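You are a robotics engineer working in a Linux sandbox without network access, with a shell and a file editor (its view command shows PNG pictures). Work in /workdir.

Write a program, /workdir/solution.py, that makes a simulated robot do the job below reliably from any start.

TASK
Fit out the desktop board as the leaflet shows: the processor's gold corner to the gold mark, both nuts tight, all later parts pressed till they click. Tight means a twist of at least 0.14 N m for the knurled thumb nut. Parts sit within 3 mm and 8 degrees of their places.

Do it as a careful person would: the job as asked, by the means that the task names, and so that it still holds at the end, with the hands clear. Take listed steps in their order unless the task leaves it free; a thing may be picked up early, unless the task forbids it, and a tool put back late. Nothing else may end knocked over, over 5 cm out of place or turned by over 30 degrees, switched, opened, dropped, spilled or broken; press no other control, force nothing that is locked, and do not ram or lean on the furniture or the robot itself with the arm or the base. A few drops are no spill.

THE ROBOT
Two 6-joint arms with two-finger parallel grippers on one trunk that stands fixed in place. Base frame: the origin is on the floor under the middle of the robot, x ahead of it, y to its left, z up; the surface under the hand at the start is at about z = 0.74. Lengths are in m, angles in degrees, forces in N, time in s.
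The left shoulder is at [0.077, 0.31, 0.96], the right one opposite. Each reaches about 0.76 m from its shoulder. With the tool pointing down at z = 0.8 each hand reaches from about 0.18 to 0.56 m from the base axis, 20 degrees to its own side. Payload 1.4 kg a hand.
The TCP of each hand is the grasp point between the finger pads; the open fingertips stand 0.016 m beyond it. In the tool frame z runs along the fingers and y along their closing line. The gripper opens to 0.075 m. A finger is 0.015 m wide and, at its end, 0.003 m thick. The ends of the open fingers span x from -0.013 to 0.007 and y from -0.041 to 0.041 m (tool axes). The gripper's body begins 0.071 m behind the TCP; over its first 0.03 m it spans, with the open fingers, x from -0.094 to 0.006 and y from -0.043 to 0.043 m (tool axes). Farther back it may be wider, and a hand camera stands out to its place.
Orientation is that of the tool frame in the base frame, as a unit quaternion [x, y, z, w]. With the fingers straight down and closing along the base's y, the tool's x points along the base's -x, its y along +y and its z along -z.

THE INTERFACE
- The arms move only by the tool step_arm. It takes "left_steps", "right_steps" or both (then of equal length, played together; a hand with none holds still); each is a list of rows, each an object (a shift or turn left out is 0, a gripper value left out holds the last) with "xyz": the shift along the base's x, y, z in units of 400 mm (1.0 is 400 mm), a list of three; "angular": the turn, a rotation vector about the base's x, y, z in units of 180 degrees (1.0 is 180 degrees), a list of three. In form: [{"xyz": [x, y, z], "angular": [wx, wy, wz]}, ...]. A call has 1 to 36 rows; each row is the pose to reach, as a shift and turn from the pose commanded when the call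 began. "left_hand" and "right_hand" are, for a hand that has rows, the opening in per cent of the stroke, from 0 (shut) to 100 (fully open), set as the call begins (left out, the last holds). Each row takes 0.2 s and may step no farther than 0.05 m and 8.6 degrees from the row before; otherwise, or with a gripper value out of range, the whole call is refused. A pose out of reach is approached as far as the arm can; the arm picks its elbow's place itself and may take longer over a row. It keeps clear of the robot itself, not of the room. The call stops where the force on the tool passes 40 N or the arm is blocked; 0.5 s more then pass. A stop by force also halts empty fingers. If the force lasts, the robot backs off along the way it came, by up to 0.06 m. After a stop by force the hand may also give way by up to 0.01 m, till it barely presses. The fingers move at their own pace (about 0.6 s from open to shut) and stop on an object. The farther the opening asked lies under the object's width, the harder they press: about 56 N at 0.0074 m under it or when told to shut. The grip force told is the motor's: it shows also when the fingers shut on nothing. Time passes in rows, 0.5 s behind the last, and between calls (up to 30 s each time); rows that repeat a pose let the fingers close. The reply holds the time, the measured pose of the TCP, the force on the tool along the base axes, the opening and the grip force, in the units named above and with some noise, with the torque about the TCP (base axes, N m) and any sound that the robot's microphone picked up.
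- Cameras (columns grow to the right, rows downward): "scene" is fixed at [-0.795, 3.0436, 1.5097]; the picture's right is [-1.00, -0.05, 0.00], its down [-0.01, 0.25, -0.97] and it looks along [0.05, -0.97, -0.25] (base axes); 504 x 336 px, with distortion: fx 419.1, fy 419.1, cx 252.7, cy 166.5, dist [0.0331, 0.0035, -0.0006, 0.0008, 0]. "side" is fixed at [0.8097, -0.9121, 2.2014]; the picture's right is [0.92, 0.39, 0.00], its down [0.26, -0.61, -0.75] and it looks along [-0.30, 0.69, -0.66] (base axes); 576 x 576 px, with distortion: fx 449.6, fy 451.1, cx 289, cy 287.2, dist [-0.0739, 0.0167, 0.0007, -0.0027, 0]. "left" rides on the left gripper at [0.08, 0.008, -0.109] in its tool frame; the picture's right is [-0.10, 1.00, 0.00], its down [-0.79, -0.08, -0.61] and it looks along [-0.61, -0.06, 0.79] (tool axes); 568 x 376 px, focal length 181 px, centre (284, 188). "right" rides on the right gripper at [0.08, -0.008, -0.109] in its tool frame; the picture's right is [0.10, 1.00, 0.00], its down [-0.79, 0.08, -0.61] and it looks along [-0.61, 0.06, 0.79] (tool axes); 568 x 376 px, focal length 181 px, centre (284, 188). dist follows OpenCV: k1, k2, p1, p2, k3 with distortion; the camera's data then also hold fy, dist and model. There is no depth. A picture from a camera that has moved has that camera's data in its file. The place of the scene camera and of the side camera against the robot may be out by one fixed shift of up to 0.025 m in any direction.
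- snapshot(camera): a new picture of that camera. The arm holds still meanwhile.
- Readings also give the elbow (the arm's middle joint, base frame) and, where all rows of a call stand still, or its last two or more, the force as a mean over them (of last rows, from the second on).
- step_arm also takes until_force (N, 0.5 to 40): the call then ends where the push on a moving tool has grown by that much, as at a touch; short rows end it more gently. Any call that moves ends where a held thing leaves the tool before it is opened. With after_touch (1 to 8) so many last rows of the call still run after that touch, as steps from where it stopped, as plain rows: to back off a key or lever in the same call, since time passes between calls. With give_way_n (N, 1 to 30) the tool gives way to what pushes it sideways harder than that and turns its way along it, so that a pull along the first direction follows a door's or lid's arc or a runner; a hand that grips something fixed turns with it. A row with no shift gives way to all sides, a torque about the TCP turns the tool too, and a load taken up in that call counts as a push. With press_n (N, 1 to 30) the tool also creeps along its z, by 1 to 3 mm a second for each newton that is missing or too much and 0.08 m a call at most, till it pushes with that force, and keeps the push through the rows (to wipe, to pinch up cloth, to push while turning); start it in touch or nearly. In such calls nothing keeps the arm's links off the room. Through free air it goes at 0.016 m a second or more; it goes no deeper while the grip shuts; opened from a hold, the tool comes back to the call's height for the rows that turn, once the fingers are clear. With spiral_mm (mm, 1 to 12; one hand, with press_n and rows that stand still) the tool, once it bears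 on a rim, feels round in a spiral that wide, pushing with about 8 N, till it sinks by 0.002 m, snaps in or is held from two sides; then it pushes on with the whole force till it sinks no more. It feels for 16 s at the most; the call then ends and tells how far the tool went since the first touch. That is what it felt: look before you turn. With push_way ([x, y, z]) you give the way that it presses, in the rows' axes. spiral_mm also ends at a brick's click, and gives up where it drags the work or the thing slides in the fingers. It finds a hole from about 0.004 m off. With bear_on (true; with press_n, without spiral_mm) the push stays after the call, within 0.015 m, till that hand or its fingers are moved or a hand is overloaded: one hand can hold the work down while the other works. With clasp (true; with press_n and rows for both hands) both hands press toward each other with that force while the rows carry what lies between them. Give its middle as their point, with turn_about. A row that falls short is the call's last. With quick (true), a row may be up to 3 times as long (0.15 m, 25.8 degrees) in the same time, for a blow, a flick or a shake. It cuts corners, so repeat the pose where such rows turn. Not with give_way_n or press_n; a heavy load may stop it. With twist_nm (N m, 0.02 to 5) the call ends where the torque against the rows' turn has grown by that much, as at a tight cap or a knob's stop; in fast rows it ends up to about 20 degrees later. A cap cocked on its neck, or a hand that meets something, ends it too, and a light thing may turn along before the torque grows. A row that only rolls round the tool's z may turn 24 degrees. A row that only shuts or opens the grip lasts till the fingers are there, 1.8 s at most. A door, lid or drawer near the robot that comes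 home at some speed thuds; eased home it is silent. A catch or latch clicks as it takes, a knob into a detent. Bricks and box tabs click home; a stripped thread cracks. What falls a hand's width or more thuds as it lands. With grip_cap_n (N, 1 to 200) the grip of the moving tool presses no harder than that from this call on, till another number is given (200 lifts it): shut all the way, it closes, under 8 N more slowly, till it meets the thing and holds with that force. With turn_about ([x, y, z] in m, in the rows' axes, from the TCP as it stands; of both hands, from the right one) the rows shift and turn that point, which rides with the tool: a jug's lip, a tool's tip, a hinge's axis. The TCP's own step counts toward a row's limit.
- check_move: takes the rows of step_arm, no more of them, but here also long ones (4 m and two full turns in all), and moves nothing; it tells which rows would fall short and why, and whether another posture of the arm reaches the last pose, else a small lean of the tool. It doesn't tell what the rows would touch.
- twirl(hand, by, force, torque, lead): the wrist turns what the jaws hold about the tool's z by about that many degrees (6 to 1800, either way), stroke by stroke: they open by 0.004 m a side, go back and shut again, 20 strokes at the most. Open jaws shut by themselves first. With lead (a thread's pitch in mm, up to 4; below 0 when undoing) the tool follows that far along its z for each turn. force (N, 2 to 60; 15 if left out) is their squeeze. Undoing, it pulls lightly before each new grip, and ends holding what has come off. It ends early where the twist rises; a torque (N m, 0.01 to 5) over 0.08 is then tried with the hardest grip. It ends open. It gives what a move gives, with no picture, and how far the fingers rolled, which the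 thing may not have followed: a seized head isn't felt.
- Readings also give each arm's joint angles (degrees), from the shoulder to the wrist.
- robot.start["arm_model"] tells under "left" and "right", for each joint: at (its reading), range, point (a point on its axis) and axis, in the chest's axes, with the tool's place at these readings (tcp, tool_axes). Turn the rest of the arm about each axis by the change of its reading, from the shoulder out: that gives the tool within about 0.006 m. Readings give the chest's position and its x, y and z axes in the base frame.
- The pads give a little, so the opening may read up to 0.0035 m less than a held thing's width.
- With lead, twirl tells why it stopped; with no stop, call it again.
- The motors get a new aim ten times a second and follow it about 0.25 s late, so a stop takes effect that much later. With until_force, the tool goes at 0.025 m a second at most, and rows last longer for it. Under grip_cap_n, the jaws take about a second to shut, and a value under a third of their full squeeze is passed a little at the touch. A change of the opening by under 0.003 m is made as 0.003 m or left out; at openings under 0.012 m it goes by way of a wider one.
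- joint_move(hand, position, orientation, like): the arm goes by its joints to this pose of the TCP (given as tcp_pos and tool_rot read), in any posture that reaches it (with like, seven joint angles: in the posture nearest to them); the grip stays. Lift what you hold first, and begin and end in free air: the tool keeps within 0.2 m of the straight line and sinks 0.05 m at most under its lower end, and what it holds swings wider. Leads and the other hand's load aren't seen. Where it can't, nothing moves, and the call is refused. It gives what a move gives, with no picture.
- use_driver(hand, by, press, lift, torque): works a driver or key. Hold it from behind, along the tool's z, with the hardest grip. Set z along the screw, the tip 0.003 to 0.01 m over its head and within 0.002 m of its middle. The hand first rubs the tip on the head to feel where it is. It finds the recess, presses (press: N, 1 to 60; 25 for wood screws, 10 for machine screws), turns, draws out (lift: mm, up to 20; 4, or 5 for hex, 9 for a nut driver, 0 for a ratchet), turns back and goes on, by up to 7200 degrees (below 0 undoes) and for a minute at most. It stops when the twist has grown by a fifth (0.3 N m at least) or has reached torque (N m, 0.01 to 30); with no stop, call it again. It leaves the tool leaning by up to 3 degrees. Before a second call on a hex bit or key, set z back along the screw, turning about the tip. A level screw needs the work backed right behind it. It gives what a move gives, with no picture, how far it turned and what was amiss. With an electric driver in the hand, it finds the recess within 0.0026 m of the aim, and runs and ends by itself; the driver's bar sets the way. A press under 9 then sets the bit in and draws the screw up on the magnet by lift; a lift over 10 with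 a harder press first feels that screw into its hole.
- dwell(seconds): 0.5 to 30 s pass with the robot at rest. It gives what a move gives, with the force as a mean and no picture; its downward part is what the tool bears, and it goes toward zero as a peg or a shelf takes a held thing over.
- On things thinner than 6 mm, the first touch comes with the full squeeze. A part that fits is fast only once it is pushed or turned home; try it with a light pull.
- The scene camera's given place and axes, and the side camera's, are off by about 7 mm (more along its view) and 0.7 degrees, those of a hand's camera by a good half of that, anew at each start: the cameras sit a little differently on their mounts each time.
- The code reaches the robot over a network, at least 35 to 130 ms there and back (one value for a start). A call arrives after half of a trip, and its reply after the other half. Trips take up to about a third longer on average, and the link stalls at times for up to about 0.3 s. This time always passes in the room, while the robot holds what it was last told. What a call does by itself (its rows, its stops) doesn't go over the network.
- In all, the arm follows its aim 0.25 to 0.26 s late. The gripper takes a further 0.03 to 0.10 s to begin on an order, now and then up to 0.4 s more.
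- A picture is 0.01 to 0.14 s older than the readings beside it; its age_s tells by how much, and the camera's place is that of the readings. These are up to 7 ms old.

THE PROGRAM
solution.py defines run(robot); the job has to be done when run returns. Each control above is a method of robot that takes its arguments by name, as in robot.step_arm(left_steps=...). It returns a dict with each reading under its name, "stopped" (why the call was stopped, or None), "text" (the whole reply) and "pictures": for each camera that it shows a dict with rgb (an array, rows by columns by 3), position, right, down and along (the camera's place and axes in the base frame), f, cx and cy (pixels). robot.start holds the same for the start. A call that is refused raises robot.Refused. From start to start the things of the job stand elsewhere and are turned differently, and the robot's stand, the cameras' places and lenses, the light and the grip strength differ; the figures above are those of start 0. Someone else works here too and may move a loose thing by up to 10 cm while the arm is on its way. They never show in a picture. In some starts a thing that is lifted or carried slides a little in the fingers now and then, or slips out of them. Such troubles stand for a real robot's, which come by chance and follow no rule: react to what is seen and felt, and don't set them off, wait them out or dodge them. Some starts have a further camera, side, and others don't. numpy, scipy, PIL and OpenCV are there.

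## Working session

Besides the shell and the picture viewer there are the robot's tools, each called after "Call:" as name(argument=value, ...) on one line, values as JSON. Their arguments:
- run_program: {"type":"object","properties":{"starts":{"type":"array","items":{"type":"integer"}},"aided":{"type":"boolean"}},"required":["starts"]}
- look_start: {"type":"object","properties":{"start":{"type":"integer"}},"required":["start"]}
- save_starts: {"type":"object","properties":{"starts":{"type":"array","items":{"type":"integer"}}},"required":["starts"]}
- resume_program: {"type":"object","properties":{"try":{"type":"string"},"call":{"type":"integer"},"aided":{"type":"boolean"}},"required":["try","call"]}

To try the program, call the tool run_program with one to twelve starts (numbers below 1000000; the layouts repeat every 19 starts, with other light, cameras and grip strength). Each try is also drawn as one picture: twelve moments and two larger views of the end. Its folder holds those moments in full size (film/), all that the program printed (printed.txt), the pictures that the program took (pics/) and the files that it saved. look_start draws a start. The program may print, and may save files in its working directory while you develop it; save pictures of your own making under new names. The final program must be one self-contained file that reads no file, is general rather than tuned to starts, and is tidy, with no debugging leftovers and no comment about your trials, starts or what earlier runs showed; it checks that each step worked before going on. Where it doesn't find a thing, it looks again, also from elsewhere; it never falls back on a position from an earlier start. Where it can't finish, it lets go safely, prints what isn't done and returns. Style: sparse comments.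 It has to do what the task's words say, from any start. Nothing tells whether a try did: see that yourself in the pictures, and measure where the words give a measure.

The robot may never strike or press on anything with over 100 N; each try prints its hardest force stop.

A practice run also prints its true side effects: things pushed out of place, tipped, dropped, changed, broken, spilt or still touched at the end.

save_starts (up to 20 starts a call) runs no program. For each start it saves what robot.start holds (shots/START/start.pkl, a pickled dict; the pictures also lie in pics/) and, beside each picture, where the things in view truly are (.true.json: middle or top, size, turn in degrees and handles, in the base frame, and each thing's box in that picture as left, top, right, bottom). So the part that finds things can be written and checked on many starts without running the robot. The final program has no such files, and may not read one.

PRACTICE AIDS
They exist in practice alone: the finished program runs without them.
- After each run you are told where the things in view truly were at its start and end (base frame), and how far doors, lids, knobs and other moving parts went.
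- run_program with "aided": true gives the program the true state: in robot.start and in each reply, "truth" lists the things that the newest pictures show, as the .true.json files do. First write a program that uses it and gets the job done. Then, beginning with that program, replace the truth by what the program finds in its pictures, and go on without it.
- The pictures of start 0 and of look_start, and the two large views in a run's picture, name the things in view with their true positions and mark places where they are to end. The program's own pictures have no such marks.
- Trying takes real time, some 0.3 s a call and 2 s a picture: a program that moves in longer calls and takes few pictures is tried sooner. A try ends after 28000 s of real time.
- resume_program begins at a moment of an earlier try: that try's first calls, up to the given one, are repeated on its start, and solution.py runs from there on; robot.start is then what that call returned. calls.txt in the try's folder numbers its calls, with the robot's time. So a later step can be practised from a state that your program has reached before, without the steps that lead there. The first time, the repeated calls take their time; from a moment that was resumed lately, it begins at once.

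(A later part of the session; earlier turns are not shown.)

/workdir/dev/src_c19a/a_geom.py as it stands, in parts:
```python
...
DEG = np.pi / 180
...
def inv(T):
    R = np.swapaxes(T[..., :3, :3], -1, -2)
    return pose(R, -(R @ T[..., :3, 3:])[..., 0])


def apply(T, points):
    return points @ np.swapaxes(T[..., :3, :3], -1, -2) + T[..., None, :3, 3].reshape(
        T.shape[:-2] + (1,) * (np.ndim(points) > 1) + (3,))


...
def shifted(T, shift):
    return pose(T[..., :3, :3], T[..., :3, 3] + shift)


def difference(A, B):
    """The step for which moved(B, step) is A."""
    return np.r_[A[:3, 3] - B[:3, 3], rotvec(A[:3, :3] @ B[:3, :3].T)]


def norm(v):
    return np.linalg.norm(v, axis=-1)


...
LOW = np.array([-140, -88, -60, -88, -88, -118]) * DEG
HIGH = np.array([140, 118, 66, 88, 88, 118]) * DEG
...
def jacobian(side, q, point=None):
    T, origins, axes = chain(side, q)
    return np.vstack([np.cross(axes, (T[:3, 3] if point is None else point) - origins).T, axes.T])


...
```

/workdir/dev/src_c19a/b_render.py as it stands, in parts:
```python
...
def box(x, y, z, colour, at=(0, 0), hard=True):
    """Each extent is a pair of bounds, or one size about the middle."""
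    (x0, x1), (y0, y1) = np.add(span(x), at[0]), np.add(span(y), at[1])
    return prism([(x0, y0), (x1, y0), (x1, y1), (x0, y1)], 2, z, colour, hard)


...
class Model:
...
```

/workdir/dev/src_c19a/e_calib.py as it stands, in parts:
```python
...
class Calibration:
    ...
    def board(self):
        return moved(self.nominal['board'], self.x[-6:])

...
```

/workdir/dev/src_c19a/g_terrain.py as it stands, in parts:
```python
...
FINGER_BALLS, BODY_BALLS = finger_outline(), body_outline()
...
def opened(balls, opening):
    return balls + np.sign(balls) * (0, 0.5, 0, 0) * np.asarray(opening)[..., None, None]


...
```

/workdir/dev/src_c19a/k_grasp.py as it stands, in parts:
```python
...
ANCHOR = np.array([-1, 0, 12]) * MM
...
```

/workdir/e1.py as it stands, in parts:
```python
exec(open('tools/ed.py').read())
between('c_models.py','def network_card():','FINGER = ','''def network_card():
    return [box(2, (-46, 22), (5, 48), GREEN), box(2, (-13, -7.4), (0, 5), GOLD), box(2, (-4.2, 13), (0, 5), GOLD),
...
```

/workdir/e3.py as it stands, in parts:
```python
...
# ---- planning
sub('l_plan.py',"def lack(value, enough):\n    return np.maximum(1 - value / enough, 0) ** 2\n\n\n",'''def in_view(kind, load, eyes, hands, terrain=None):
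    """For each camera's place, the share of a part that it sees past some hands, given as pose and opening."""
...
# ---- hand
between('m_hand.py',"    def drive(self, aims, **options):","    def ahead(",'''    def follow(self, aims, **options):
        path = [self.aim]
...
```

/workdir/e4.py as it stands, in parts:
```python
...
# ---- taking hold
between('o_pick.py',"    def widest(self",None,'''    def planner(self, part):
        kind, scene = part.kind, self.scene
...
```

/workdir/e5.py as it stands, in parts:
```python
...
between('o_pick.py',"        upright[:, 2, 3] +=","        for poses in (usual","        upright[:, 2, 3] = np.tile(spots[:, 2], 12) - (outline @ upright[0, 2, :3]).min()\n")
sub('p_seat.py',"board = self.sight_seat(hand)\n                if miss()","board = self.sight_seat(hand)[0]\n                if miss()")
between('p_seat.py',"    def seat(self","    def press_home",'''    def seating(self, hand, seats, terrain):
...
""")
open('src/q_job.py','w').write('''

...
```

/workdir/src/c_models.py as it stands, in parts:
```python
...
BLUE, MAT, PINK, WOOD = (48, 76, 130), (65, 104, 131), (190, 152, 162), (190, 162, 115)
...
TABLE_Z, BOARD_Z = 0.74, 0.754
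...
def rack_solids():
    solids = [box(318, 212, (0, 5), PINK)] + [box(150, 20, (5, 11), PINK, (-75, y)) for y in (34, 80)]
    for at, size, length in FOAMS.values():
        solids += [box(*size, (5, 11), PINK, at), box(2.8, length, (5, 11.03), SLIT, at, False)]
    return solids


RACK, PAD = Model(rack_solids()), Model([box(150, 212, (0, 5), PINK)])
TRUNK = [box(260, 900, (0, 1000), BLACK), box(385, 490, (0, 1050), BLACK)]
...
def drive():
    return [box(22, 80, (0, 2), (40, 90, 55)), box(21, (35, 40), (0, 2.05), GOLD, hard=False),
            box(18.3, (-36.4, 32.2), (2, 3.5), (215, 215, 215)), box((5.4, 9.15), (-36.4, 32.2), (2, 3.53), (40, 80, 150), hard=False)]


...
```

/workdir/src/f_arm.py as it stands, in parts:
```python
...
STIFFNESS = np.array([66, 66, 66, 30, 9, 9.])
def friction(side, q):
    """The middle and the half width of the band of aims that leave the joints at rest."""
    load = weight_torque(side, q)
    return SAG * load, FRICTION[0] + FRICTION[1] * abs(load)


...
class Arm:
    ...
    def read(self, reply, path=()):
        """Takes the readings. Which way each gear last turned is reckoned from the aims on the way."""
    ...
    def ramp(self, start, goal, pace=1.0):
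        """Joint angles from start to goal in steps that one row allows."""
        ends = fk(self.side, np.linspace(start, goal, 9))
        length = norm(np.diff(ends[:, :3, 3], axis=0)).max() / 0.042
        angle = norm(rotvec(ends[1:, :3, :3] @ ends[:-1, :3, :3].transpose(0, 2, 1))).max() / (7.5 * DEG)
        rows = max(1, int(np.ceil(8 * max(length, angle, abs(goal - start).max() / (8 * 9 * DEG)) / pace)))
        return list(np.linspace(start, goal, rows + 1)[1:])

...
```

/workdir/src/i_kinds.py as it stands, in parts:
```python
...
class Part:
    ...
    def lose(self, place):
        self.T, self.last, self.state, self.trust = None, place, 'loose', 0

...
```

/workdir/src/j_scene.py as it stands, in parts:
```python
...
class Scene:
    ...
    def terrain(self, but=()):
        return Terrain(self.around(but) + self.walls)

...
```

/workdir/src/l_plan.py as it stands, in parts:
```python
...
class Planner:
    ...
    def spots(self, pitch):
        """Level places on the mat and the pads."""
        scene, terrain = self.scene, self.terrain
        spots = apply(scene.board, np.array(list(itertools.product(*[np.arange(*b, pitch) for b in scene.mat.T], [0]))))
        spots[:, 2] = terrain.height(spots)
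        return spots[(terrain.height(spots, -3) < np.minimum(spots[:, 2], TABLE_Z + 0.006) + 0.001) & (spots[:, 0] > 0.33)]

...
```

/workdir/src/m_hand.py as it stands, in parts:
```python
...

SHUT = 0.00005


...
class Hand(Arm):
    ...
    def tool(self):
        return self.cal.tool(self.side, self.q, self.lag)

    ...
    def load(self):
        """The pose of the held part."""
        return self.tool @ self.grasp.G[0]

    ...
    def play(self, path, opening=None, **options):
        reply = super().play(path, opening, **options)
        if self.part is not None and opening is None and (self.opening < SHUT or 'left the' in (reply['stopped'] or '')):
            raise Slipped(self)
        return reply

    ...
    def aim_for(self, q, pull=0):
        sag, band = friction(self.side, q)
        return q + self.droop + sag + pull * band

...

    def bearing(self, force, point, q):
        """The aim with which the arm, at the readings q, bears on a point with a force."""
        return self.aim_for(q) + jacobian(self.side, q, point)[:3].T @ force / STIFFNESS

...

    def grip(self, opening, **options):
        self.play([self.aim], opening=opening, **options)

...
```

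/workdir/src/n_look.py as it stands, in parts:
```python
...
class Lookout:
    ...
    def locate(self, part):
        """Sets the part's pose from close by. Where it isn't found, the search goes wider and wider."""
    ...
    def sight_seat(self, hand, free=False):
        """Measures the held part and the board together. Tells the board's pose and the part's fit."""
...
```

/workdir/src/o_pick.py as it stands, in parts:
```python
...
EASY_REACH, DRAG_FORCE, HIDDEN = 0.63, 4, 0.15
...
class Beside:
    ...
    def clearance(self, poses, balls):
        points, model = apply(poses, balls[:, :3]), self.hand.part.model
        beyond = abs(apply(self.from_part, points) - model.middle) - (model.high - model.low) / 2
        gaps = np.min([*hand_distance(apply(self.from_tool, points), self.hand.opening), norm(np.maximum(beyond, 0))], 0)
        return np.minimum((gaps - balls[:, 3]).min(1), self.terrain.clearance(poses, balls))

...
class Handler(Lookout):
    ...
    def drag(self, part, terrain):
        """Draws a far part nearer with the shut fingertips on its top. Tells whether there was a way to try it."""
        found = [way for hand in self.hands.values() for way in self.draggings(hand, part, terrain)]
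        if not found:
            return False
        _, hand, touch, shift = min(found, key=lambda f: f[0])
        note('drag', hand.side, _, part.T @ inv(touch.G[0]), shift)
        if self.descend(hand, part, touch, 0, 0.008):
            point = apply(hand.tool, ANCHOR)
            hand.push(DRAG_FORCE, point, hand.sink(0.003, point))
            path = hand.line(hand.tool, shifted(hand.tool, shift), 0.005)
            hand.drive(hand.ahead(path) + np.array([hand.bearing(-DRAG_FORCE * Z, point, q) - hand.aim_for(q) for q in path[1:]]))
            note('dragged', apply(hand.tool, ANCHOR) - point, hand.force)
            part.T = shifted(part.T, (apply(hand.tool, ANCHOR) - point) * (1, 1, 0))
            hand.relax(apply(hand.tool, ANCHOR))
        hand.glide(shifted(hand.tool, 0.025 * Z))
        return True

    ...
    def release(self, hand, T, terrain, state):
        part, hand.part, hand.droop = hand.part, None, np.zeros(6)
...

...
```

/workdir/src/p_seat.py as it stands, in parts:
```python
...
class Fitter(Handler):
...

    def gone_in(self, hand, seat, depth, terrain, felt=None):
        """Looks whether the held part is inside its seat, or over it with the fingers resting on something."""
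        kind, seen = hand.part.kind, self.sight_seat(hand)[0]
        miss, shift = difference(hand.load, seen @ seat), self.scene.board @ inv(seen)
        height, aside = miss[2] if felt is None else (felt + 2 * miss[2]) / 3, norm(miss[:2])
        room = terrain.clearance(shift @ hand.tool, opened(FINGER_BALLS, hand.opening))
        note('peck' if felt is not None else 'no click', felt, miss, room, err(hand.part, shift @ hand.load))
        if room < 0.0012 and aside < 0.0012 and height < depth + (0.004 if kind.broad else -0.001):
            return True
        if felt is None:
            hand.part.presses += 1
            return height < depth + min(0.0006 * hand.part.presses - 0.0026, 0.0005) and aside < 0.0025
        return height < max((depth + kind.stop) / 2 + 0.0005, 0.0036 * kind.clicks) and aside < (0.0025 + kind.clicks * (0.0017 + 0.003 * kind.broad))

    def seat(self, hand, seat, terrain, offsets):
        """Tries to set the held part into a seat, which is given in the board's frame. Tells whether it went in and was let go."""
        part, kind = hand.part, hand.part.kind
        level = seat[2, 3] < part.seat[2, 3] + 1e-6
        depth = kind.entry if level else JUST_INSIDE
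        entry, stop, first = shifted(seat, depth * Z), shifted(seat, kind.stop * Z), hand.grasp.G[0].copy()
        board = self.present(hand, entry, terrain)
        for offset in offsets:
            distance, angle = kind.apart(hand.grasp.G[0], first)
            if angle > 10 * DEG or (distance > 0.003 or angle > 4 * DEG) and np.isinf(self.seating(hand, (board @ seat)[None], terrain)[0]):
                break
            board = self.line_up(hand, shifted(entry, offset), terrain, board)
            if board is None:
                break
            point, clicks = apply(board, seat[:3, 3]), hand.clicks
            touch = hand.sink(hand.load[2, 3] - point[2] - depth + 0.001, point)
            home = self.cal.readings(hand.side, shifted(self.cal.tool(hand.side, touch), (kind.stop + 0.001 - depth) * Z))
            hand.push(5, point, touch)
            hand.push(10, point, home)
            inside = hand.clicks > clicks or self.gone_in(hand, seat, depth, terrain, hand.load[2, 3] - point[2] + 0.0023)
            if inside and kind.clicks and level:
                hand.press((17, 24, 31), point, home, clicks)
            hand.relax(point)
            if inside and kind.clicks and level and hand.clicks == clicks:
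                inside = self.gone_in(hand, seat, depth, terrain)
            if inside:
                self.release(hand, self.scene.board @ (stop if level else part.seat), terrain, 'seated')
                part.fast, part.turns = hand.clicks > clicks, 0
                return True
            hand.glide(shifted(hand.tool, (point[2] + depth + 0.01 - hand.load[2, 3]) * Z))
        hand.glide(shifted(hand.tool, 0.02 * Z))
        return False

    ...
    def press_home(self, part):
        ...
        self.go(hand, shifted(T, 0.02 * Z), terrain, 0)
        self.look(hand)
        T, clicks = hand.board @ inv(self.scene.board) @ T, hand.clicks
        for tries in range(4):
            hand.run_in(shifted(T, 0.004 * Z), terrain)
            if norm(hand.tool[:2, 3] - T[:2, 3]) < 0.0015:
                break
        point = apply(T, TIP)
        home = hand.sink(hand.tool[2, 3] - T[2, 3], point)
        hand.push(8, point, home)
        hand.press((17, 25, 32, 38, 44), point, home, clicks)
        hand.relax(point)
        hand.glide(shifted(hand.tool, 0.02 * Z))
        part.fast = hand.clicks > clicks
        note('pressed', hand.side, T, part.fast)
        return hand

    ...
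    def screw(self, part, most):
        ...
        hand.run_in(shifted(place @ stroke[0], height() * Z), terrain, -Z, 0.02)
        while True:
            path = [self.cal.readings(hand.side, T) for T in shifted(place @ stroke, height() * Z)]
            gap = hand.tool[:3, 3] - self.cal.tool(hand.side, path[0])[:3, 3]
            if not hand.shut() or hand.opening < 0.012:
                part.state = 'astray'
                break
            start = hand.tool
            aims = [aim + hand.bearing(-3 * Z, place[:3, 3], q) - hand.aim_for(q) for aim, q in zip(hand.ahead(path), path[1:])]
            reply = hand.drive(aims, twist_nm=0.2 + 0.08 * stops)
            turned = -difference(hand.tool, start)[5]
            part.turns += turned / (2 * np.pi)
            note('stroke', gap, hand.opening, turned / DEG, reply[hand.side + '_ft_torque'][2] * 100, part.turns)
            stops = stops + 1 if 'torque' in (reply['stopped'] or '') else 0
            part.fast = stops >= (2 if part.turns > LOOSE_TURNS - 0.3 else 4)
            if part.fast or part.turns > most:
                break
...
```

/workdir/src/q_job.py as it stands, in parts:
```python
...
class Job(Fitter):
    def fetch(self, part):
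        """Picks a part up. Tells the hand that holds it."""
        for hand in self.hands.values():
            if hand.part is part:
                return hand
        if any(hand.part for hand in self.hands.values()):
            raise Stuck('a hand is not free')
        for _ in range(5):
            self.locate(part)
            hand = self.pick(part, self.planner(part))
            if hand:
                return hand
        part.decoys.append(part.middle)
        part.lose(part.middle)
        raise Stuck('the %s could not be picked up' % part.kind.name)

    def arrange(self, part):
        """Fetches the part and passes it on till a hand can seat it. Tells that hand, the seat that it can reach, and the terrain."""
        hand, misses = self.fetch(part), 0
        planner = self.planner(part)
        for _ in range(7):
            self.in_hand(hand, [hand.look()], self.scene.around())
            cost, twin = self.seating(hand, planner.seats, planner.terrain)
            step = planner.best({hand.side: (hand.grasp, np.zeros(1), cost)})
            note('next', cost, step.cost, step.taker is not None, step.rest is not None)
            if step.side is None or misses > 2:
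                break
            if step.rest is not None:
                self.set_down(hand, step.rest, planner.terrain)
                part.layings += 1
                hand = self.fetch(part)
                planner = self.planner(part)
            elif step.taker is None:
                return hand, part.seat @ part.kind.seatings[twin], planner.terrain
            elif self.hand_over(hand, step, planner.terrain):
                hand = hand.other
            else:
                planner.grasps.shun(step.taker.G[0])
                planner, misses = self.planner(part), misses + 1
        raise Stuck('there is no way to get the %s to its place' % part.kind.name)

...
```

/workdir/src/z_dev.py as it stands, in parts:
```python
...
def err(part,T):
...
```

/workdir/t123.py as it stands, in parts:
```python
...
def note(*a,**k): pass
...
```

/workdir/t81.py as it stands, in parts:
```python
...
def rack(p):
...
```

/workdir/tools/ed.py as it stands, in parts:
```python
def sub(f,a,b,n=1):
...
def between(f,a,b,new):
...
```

```bash
cd /workdir && cp -r src dev/src_c20a && python3 - <<'E'
exec(open('tools/ed.py').read())
sub('c_models.py',"RACK, PAD = Model(rack_solids()), Model([box(150, 212, (0, 5), PINK)])",
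"""PLINTHS = ((-36, 67, 26, 26), (-29, -60, 60, 44), (43, 51.5, 9, 66), (47, -59, 9, 66))
RACK = Model(rack_solids())
PAD = Model([box(150, 212, (0, 5), PINK)] + [box(*plinth[2:], (5, 12.6), PINK, plinth[:2]) for plinth in PLINTHS])""")
between('m_hand.py',"    def bearing(","    def grip(",'''    def bearing(self, force, point, q, pull=0):
        """The aim with which the arm, at the readings q, bears down on a point with a force."""
        return self.aim_for(q, pull) - force * jacobian(self.side, q, point)[2] / STIFFNESS

    def push(self, point, *stages):
        """Bears down lightly. Each stage gives a force and the readings at which it is meant."""
        aims = [self.aim]
        for force, q in stages:
            aims += list(aims[-1] + np.outer((0.35, 0.7, 1, 1), self.bearing(force, point, q, SHOULDER) - aims[-1]))
        self.drive(aims[1:-1])

    def press(self, forces, point, q, clicks):
        """Presses harder and harder till there has been a click, each time briefly, as the joints may not lag for long."""
        for force in forces:
            if self.clicks == clicks:
                hard, light = np.clip([self.bearing(f, point, q, SHOULDER) for f in (force, 5)], LOW - 1.5 * DEG, HIGH + 1.5 * DEG)
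                reply = self.play(self.ramp(self.aim, hard, 2.8) + [hard] * 2 + self.ramp(hard, light, 2.8), rest=1, quick=True)
                note('push', force, self.clicks - clicks)
                if reply['stopped']:
                    self.push(point, (5, q))

    def relax(self, point):
        """Takes the force off but for a light touch."""
        self.drive(np.linspace(self.aim, self.bearing(3, point, self.q), 4)[1:])

    def sink(self, height, point):
        """Lowers a point with the shoulder alone, which leaves the other joints as they are. It aims beyond, lest it stick."""
        start, goal = self.q, self.q - SHOULDER * height / jacobian(self.side, self.q, point)[2, 1]
        self.drive([self.aim_for(q, SHOULDER * pull) for q, pull in zip(np.linspace(self.q, goal, 5)[1:], (1.1, 1.25, 1.4, 1.55))])
        note('sink', (goal - start)[1] / DEG + 100, (self.q - start)[1] / DEG + 100, friction(self.side, goal)[1][1] / DEG)
        return goal

''')
sub('m_hand.py',"SHUT = 0.00005\n","SHUT, SHOULDER = 0.00005, np.eye(6)[1]\n")
sub('m_hand.py',"note('sink', (goal - start)[1] / DEG + 100, (self.q - start)[1] / DEG + 100, friction(self.side, goal)[1][1] / DEG)","note('sink', '%.2f %.2f %.2f' % ((goal - start)[1] / DEG, (self.q - start)[1] / DEG, friction(self.side, goal)[1][1] / DEG))")
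sub('o_pick.py',"hand.push(DRAG_FORCE, point, hand.sink(0.003, point))","hand.push(point, (DRAG_FORCE / 2, hand.sink(0.003, point)))")
sub('o_pick.py',"hand.bearing(-DRAG_FORCE * Z, point, q)","hand.bearing(DRAG_FORCE, point, q)")
sub('o_pick.py',"""            part.T = shifted(part.T, (apply(hand.tool, ANCHOR) - point) * (1, 1, 0))
""","""            went = apply(hand.tool, ANCHOR) - point
            part.T = shifted(part.T, went * (1, 1, 0))
            if went[2] < -0.012:
                part.lose(part.middle - 0.7 * went * (1, 1, 0))
""")
sub('p_seat.py',"hand.bearing(-3 * Z, place[:3, 3], q)","hand.bearing(3, place[:3, 3], q)")
sub('p_seat.py',"""        home = hand.sink(hand.tool[2, 3] - T[2, 3], point)
        hand.push(8, point, home)
        hand.press((17, 25, 32, 38, 44), point, home, clicks)
""","""        home = hand.sink(hand.tool[2, 3] - T[2, 3], point)
        hand.push(point, (5, home))
        hand.press((15, 23, 30, 36, 41), point, home, clicks)
""")
between('p_seat.py',"    def gone_in(","    def seat(",'''    def gone_in(self, hand, seat, depth, terrain, felt=None):
        """Looks whether the held part is inside its seat, or over it with the fingers resting on something: 1 if so, a half if it may be."""
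        kind, seen = hand.part.kind, self.sight_seat(hand)[0]
        miss, shift = difference(hand.load, seen @ seat), self.scene.board @ inv(seen)
        height, aside = miss[2] if felt is None else (felt + 2 * miss[2]) / 3, norm(miss[:2])
        room = terrain.clearance(shift @ hand.tool, opened(FINGER_BALLS, hand.opening))
        note('peck' if felt is not None else 'no click', felt, miss, room, err(hand.part, shift @ hand.load))
        if room < 0.0012 and aside < 0.0012 and height < depth + (0.004 if kind.broad else -0.001):
            return 1
        if felt is None:
            hand.part.presses += 1
            return int(height < depth + min(0.0006 * hand.part.presses - 0.0026, 0.0005) and aside < 0.0025)
        if height < max((depth + kind.stop) / 2 + 0.0005, 0.0036 * kind.clicks) and aside < 0.0025 + kind.clicks * (0.0017 + 0.003 * kind.broad):
            return 1
        return 0.5 * (height < depth and aside < 0.0015)

''')
between('p_seat.py',"            hand.push(5, point, touch)","                self.release(hand, self.scene.board @ (stop",'''            hand.push(point, (3, touch), (7.5, home))
            inside = hand.clicks > clicks or self.gone_in(hand, seat, depth, terrain, hand.load[2, 3] - point[2] + 0.0026)
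            if inside and kind.clicks and level:
                hand.press((15, 22, 29), point, home, clicks)
            hand.relax(point)
            if inside == 1 and kind.clicks and level and hand.clicks == clicks:
                inside = self.gone_in(hand, seat, depth, terrain)
            if inside == 1 or hand.clicks > clicks:
''')
sub('q_job.py',"""        for _ in range(5):
            self.locate(part)""","""        for _ in range(7):
            self.locate(part)""")
sub('l_plan.py','''        """Level places on the mat and the pads."""''','''        """Level places on the mat and the rack."""''')
sub('l_plan.py',"""        return spots[(terrain.height(spots, -3) < np.minimum(spots[:, 2], TABLE_Z + 0.006) + 0.001) & (spots[:, 0] > 0.33)]""",
"""        level = terrain.height(spots, -3) < np.minimum(spots[:, 2], TABLE_Z + 0.006) + 0.001
        return spots[level & (spots[:, 0] > 0.33) & ((spots[:, 2] < TABLE_Z + 0.002) | (spots[:, 1] > scene.board[1, 3]))]""")
E
grep -n "PAD" src/*.py | cut -c1-140; python3 tools/ev.py 046_start87 891 1007 'examine,pick,again,shut,hand over,peck,no click,!!,sits,pressed,lay,next,arrive,refind,SLIP,in hand' | cut -c1-110 | head -40
```

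```text
src/c_models.py:72:PAD = Model([box(150, 212, (0, 5), PINK)] + [box(*plinth[2:], (5, 12.6), PINK, plinth[:2]) for plinth in PLINTHS])
src/j_scene.py:62:        (chart, mat, pink, wood), model = grounds, (RACK, PAD)[k]
894 ex ((.68 .68 .80) (.55 .37 .85) (.51 .73 .70) (.41 .51 .67)) [620 -459 746] z[-.27 .96 .02] y[.96 .28 -.06
894 pick long heat sink right at[615 -438 759] z[.17 -.73 -.66] y[.96 .28 -.06] 56.0 72.0 13.9
897 again .61/.58/1.0! [2.5 -3.1 -.9 -2.2 -2.9 -.3] E(1 -4 -2 t92/90)
898 arrive [.2 -2.8 .9]
899 shut 55.3 [56] 52
901 ih .43/.87/1.0 [-1.7 -1.2 .1 -.6 .9 .9]
901 next [inf] 1.56 False True
902 !! stopped in row 8 (right hand): the held thing left the tool
904 SLIP long heat sink at[583 -533 917] z[-.22 .97 -.11] y[.97 .21 -.08]
907 refind at[574 -436 747] z[1 .05 0] y[.05 -1 0]
909 ex () () ()
912 refind at[631 -411 747] z[1 .1 0] y[.1 -1 0]
915 ex ((.68 .71 .83) (.60 .81 .68) (.49 .26 .75) (.44 .69 .62)) [628 -414 746] z[1 .03 .05] y[.03 -1 .02] E(-
915 pick long heat sink right at[633 -413 760] z[.54 0 -.84] y[-.03 1 -.02] 56.0 72.0 14.7
918 again .69/.82/1.0! [2.9 3.8 .7 1.9 3 1.7] E(2 3 0 t90/90)
919 arrive [2.5 -.2 .3]
921 again .72/.79/1.0 [2.1 1.6 .8 .6 1.2 -.7] E(1 0 1 t89/90)
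922 arrive [-1 .2 .3]
923 shut 55.3 [56] 52
925 ih .72/.90/1.0 [-.5 .7 -.6 -.4 .8 .2]
925 next [inf] 3.26 False True
927 lay down at[448 -402 752] z[-.15 -.99 0] y[-.99 .15 0] at[445 -402 759] z[-.15 -.99 0] y[-.99 .15 .01]
932 ex ((.62 .55 .34) (.59 .72 .38) (.52 .36 .27) (.53 .29 .25)) [442 -418 744] z[-.07 -.05 1] y[-.99 .13 -.06
932 pick long heat sink right at[441 -415 768] z[.02 -.29 -.96] y[.99 -.13 .06] 56.0 72.0 22.5
935 again .45/.35/1.0 [.6 2.2 -.2 -.2 -.3 1.2] E(0 -1 0 t5/114)
938 ex ((.71 .47 .30) (.48 .53 .36) (.54 .47 .25) (.49 .21 .24)) [441 -408 746] z[0 .09 1] y[-.99 .13 -.01] E(
938 pick long heat sink right at[441 -411 769] z[.04 .25 -.97] y[-.99 .13 -.01] 56.0 72.0 20.9
941 again .44/.54/1.0! [1 -6.4 -1.3 -1.8 .3 -.3] E(0 3 1 t7/114)
944 ex ((.52 .70 .63) (.56 .76 .59) (.41 .67 .62) (.42 .28 .51)) [444 -400 752] z[-.14 -.99 -.01] y[-.99 .14 -
944 pick long heat sink right at[441 -419 765] z[.1 .64 -.76] y[.99 -.14 .01] 56.0 72.0 13.9
947 again .49/.67/1.0 [-.2 -2.4 -.2 0 -.5 -.4] E(0 1 -4 t90/114)
948 arrive [2.9 2.5 -4.4]
950 again .44/.71/1.0 [-.2 -2.5 -.2 -.1 -.5 -.5] E(0 1 -4 t90/114)
951 arrive [3.5 -.1 -4.3]
953 again .42/.71/1.0 [.1 -.7 0 0 -.5 -.1] E(0 3 -4 t90/114)
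954 arrive [3.3 2 -3.1]
958 ex ((.58 .43 .42) (.63 .46 .38) (.46 .57 .45) (.47 .44 .48)) [443 -427 752] z[.14 .99 -.01] y[.99 -.14 0] 
958 pick long heat sink right at[444 -416 764] z[0 -.01 -1] y[-.99 .14 0] 56.0 72.0 13.7
961 again .45/.28/1.0 [-1.3 5.5 .5 -.1 0 .3] E(1 7 -3 t91/114)
964 ex ((.53 .73 .56) (.41 .77 .54) (.33 .74 .57) (.36 .20 .46)) [444 -400 753] z[-.14 -.99 -.04] y[-.99 .14 -
```

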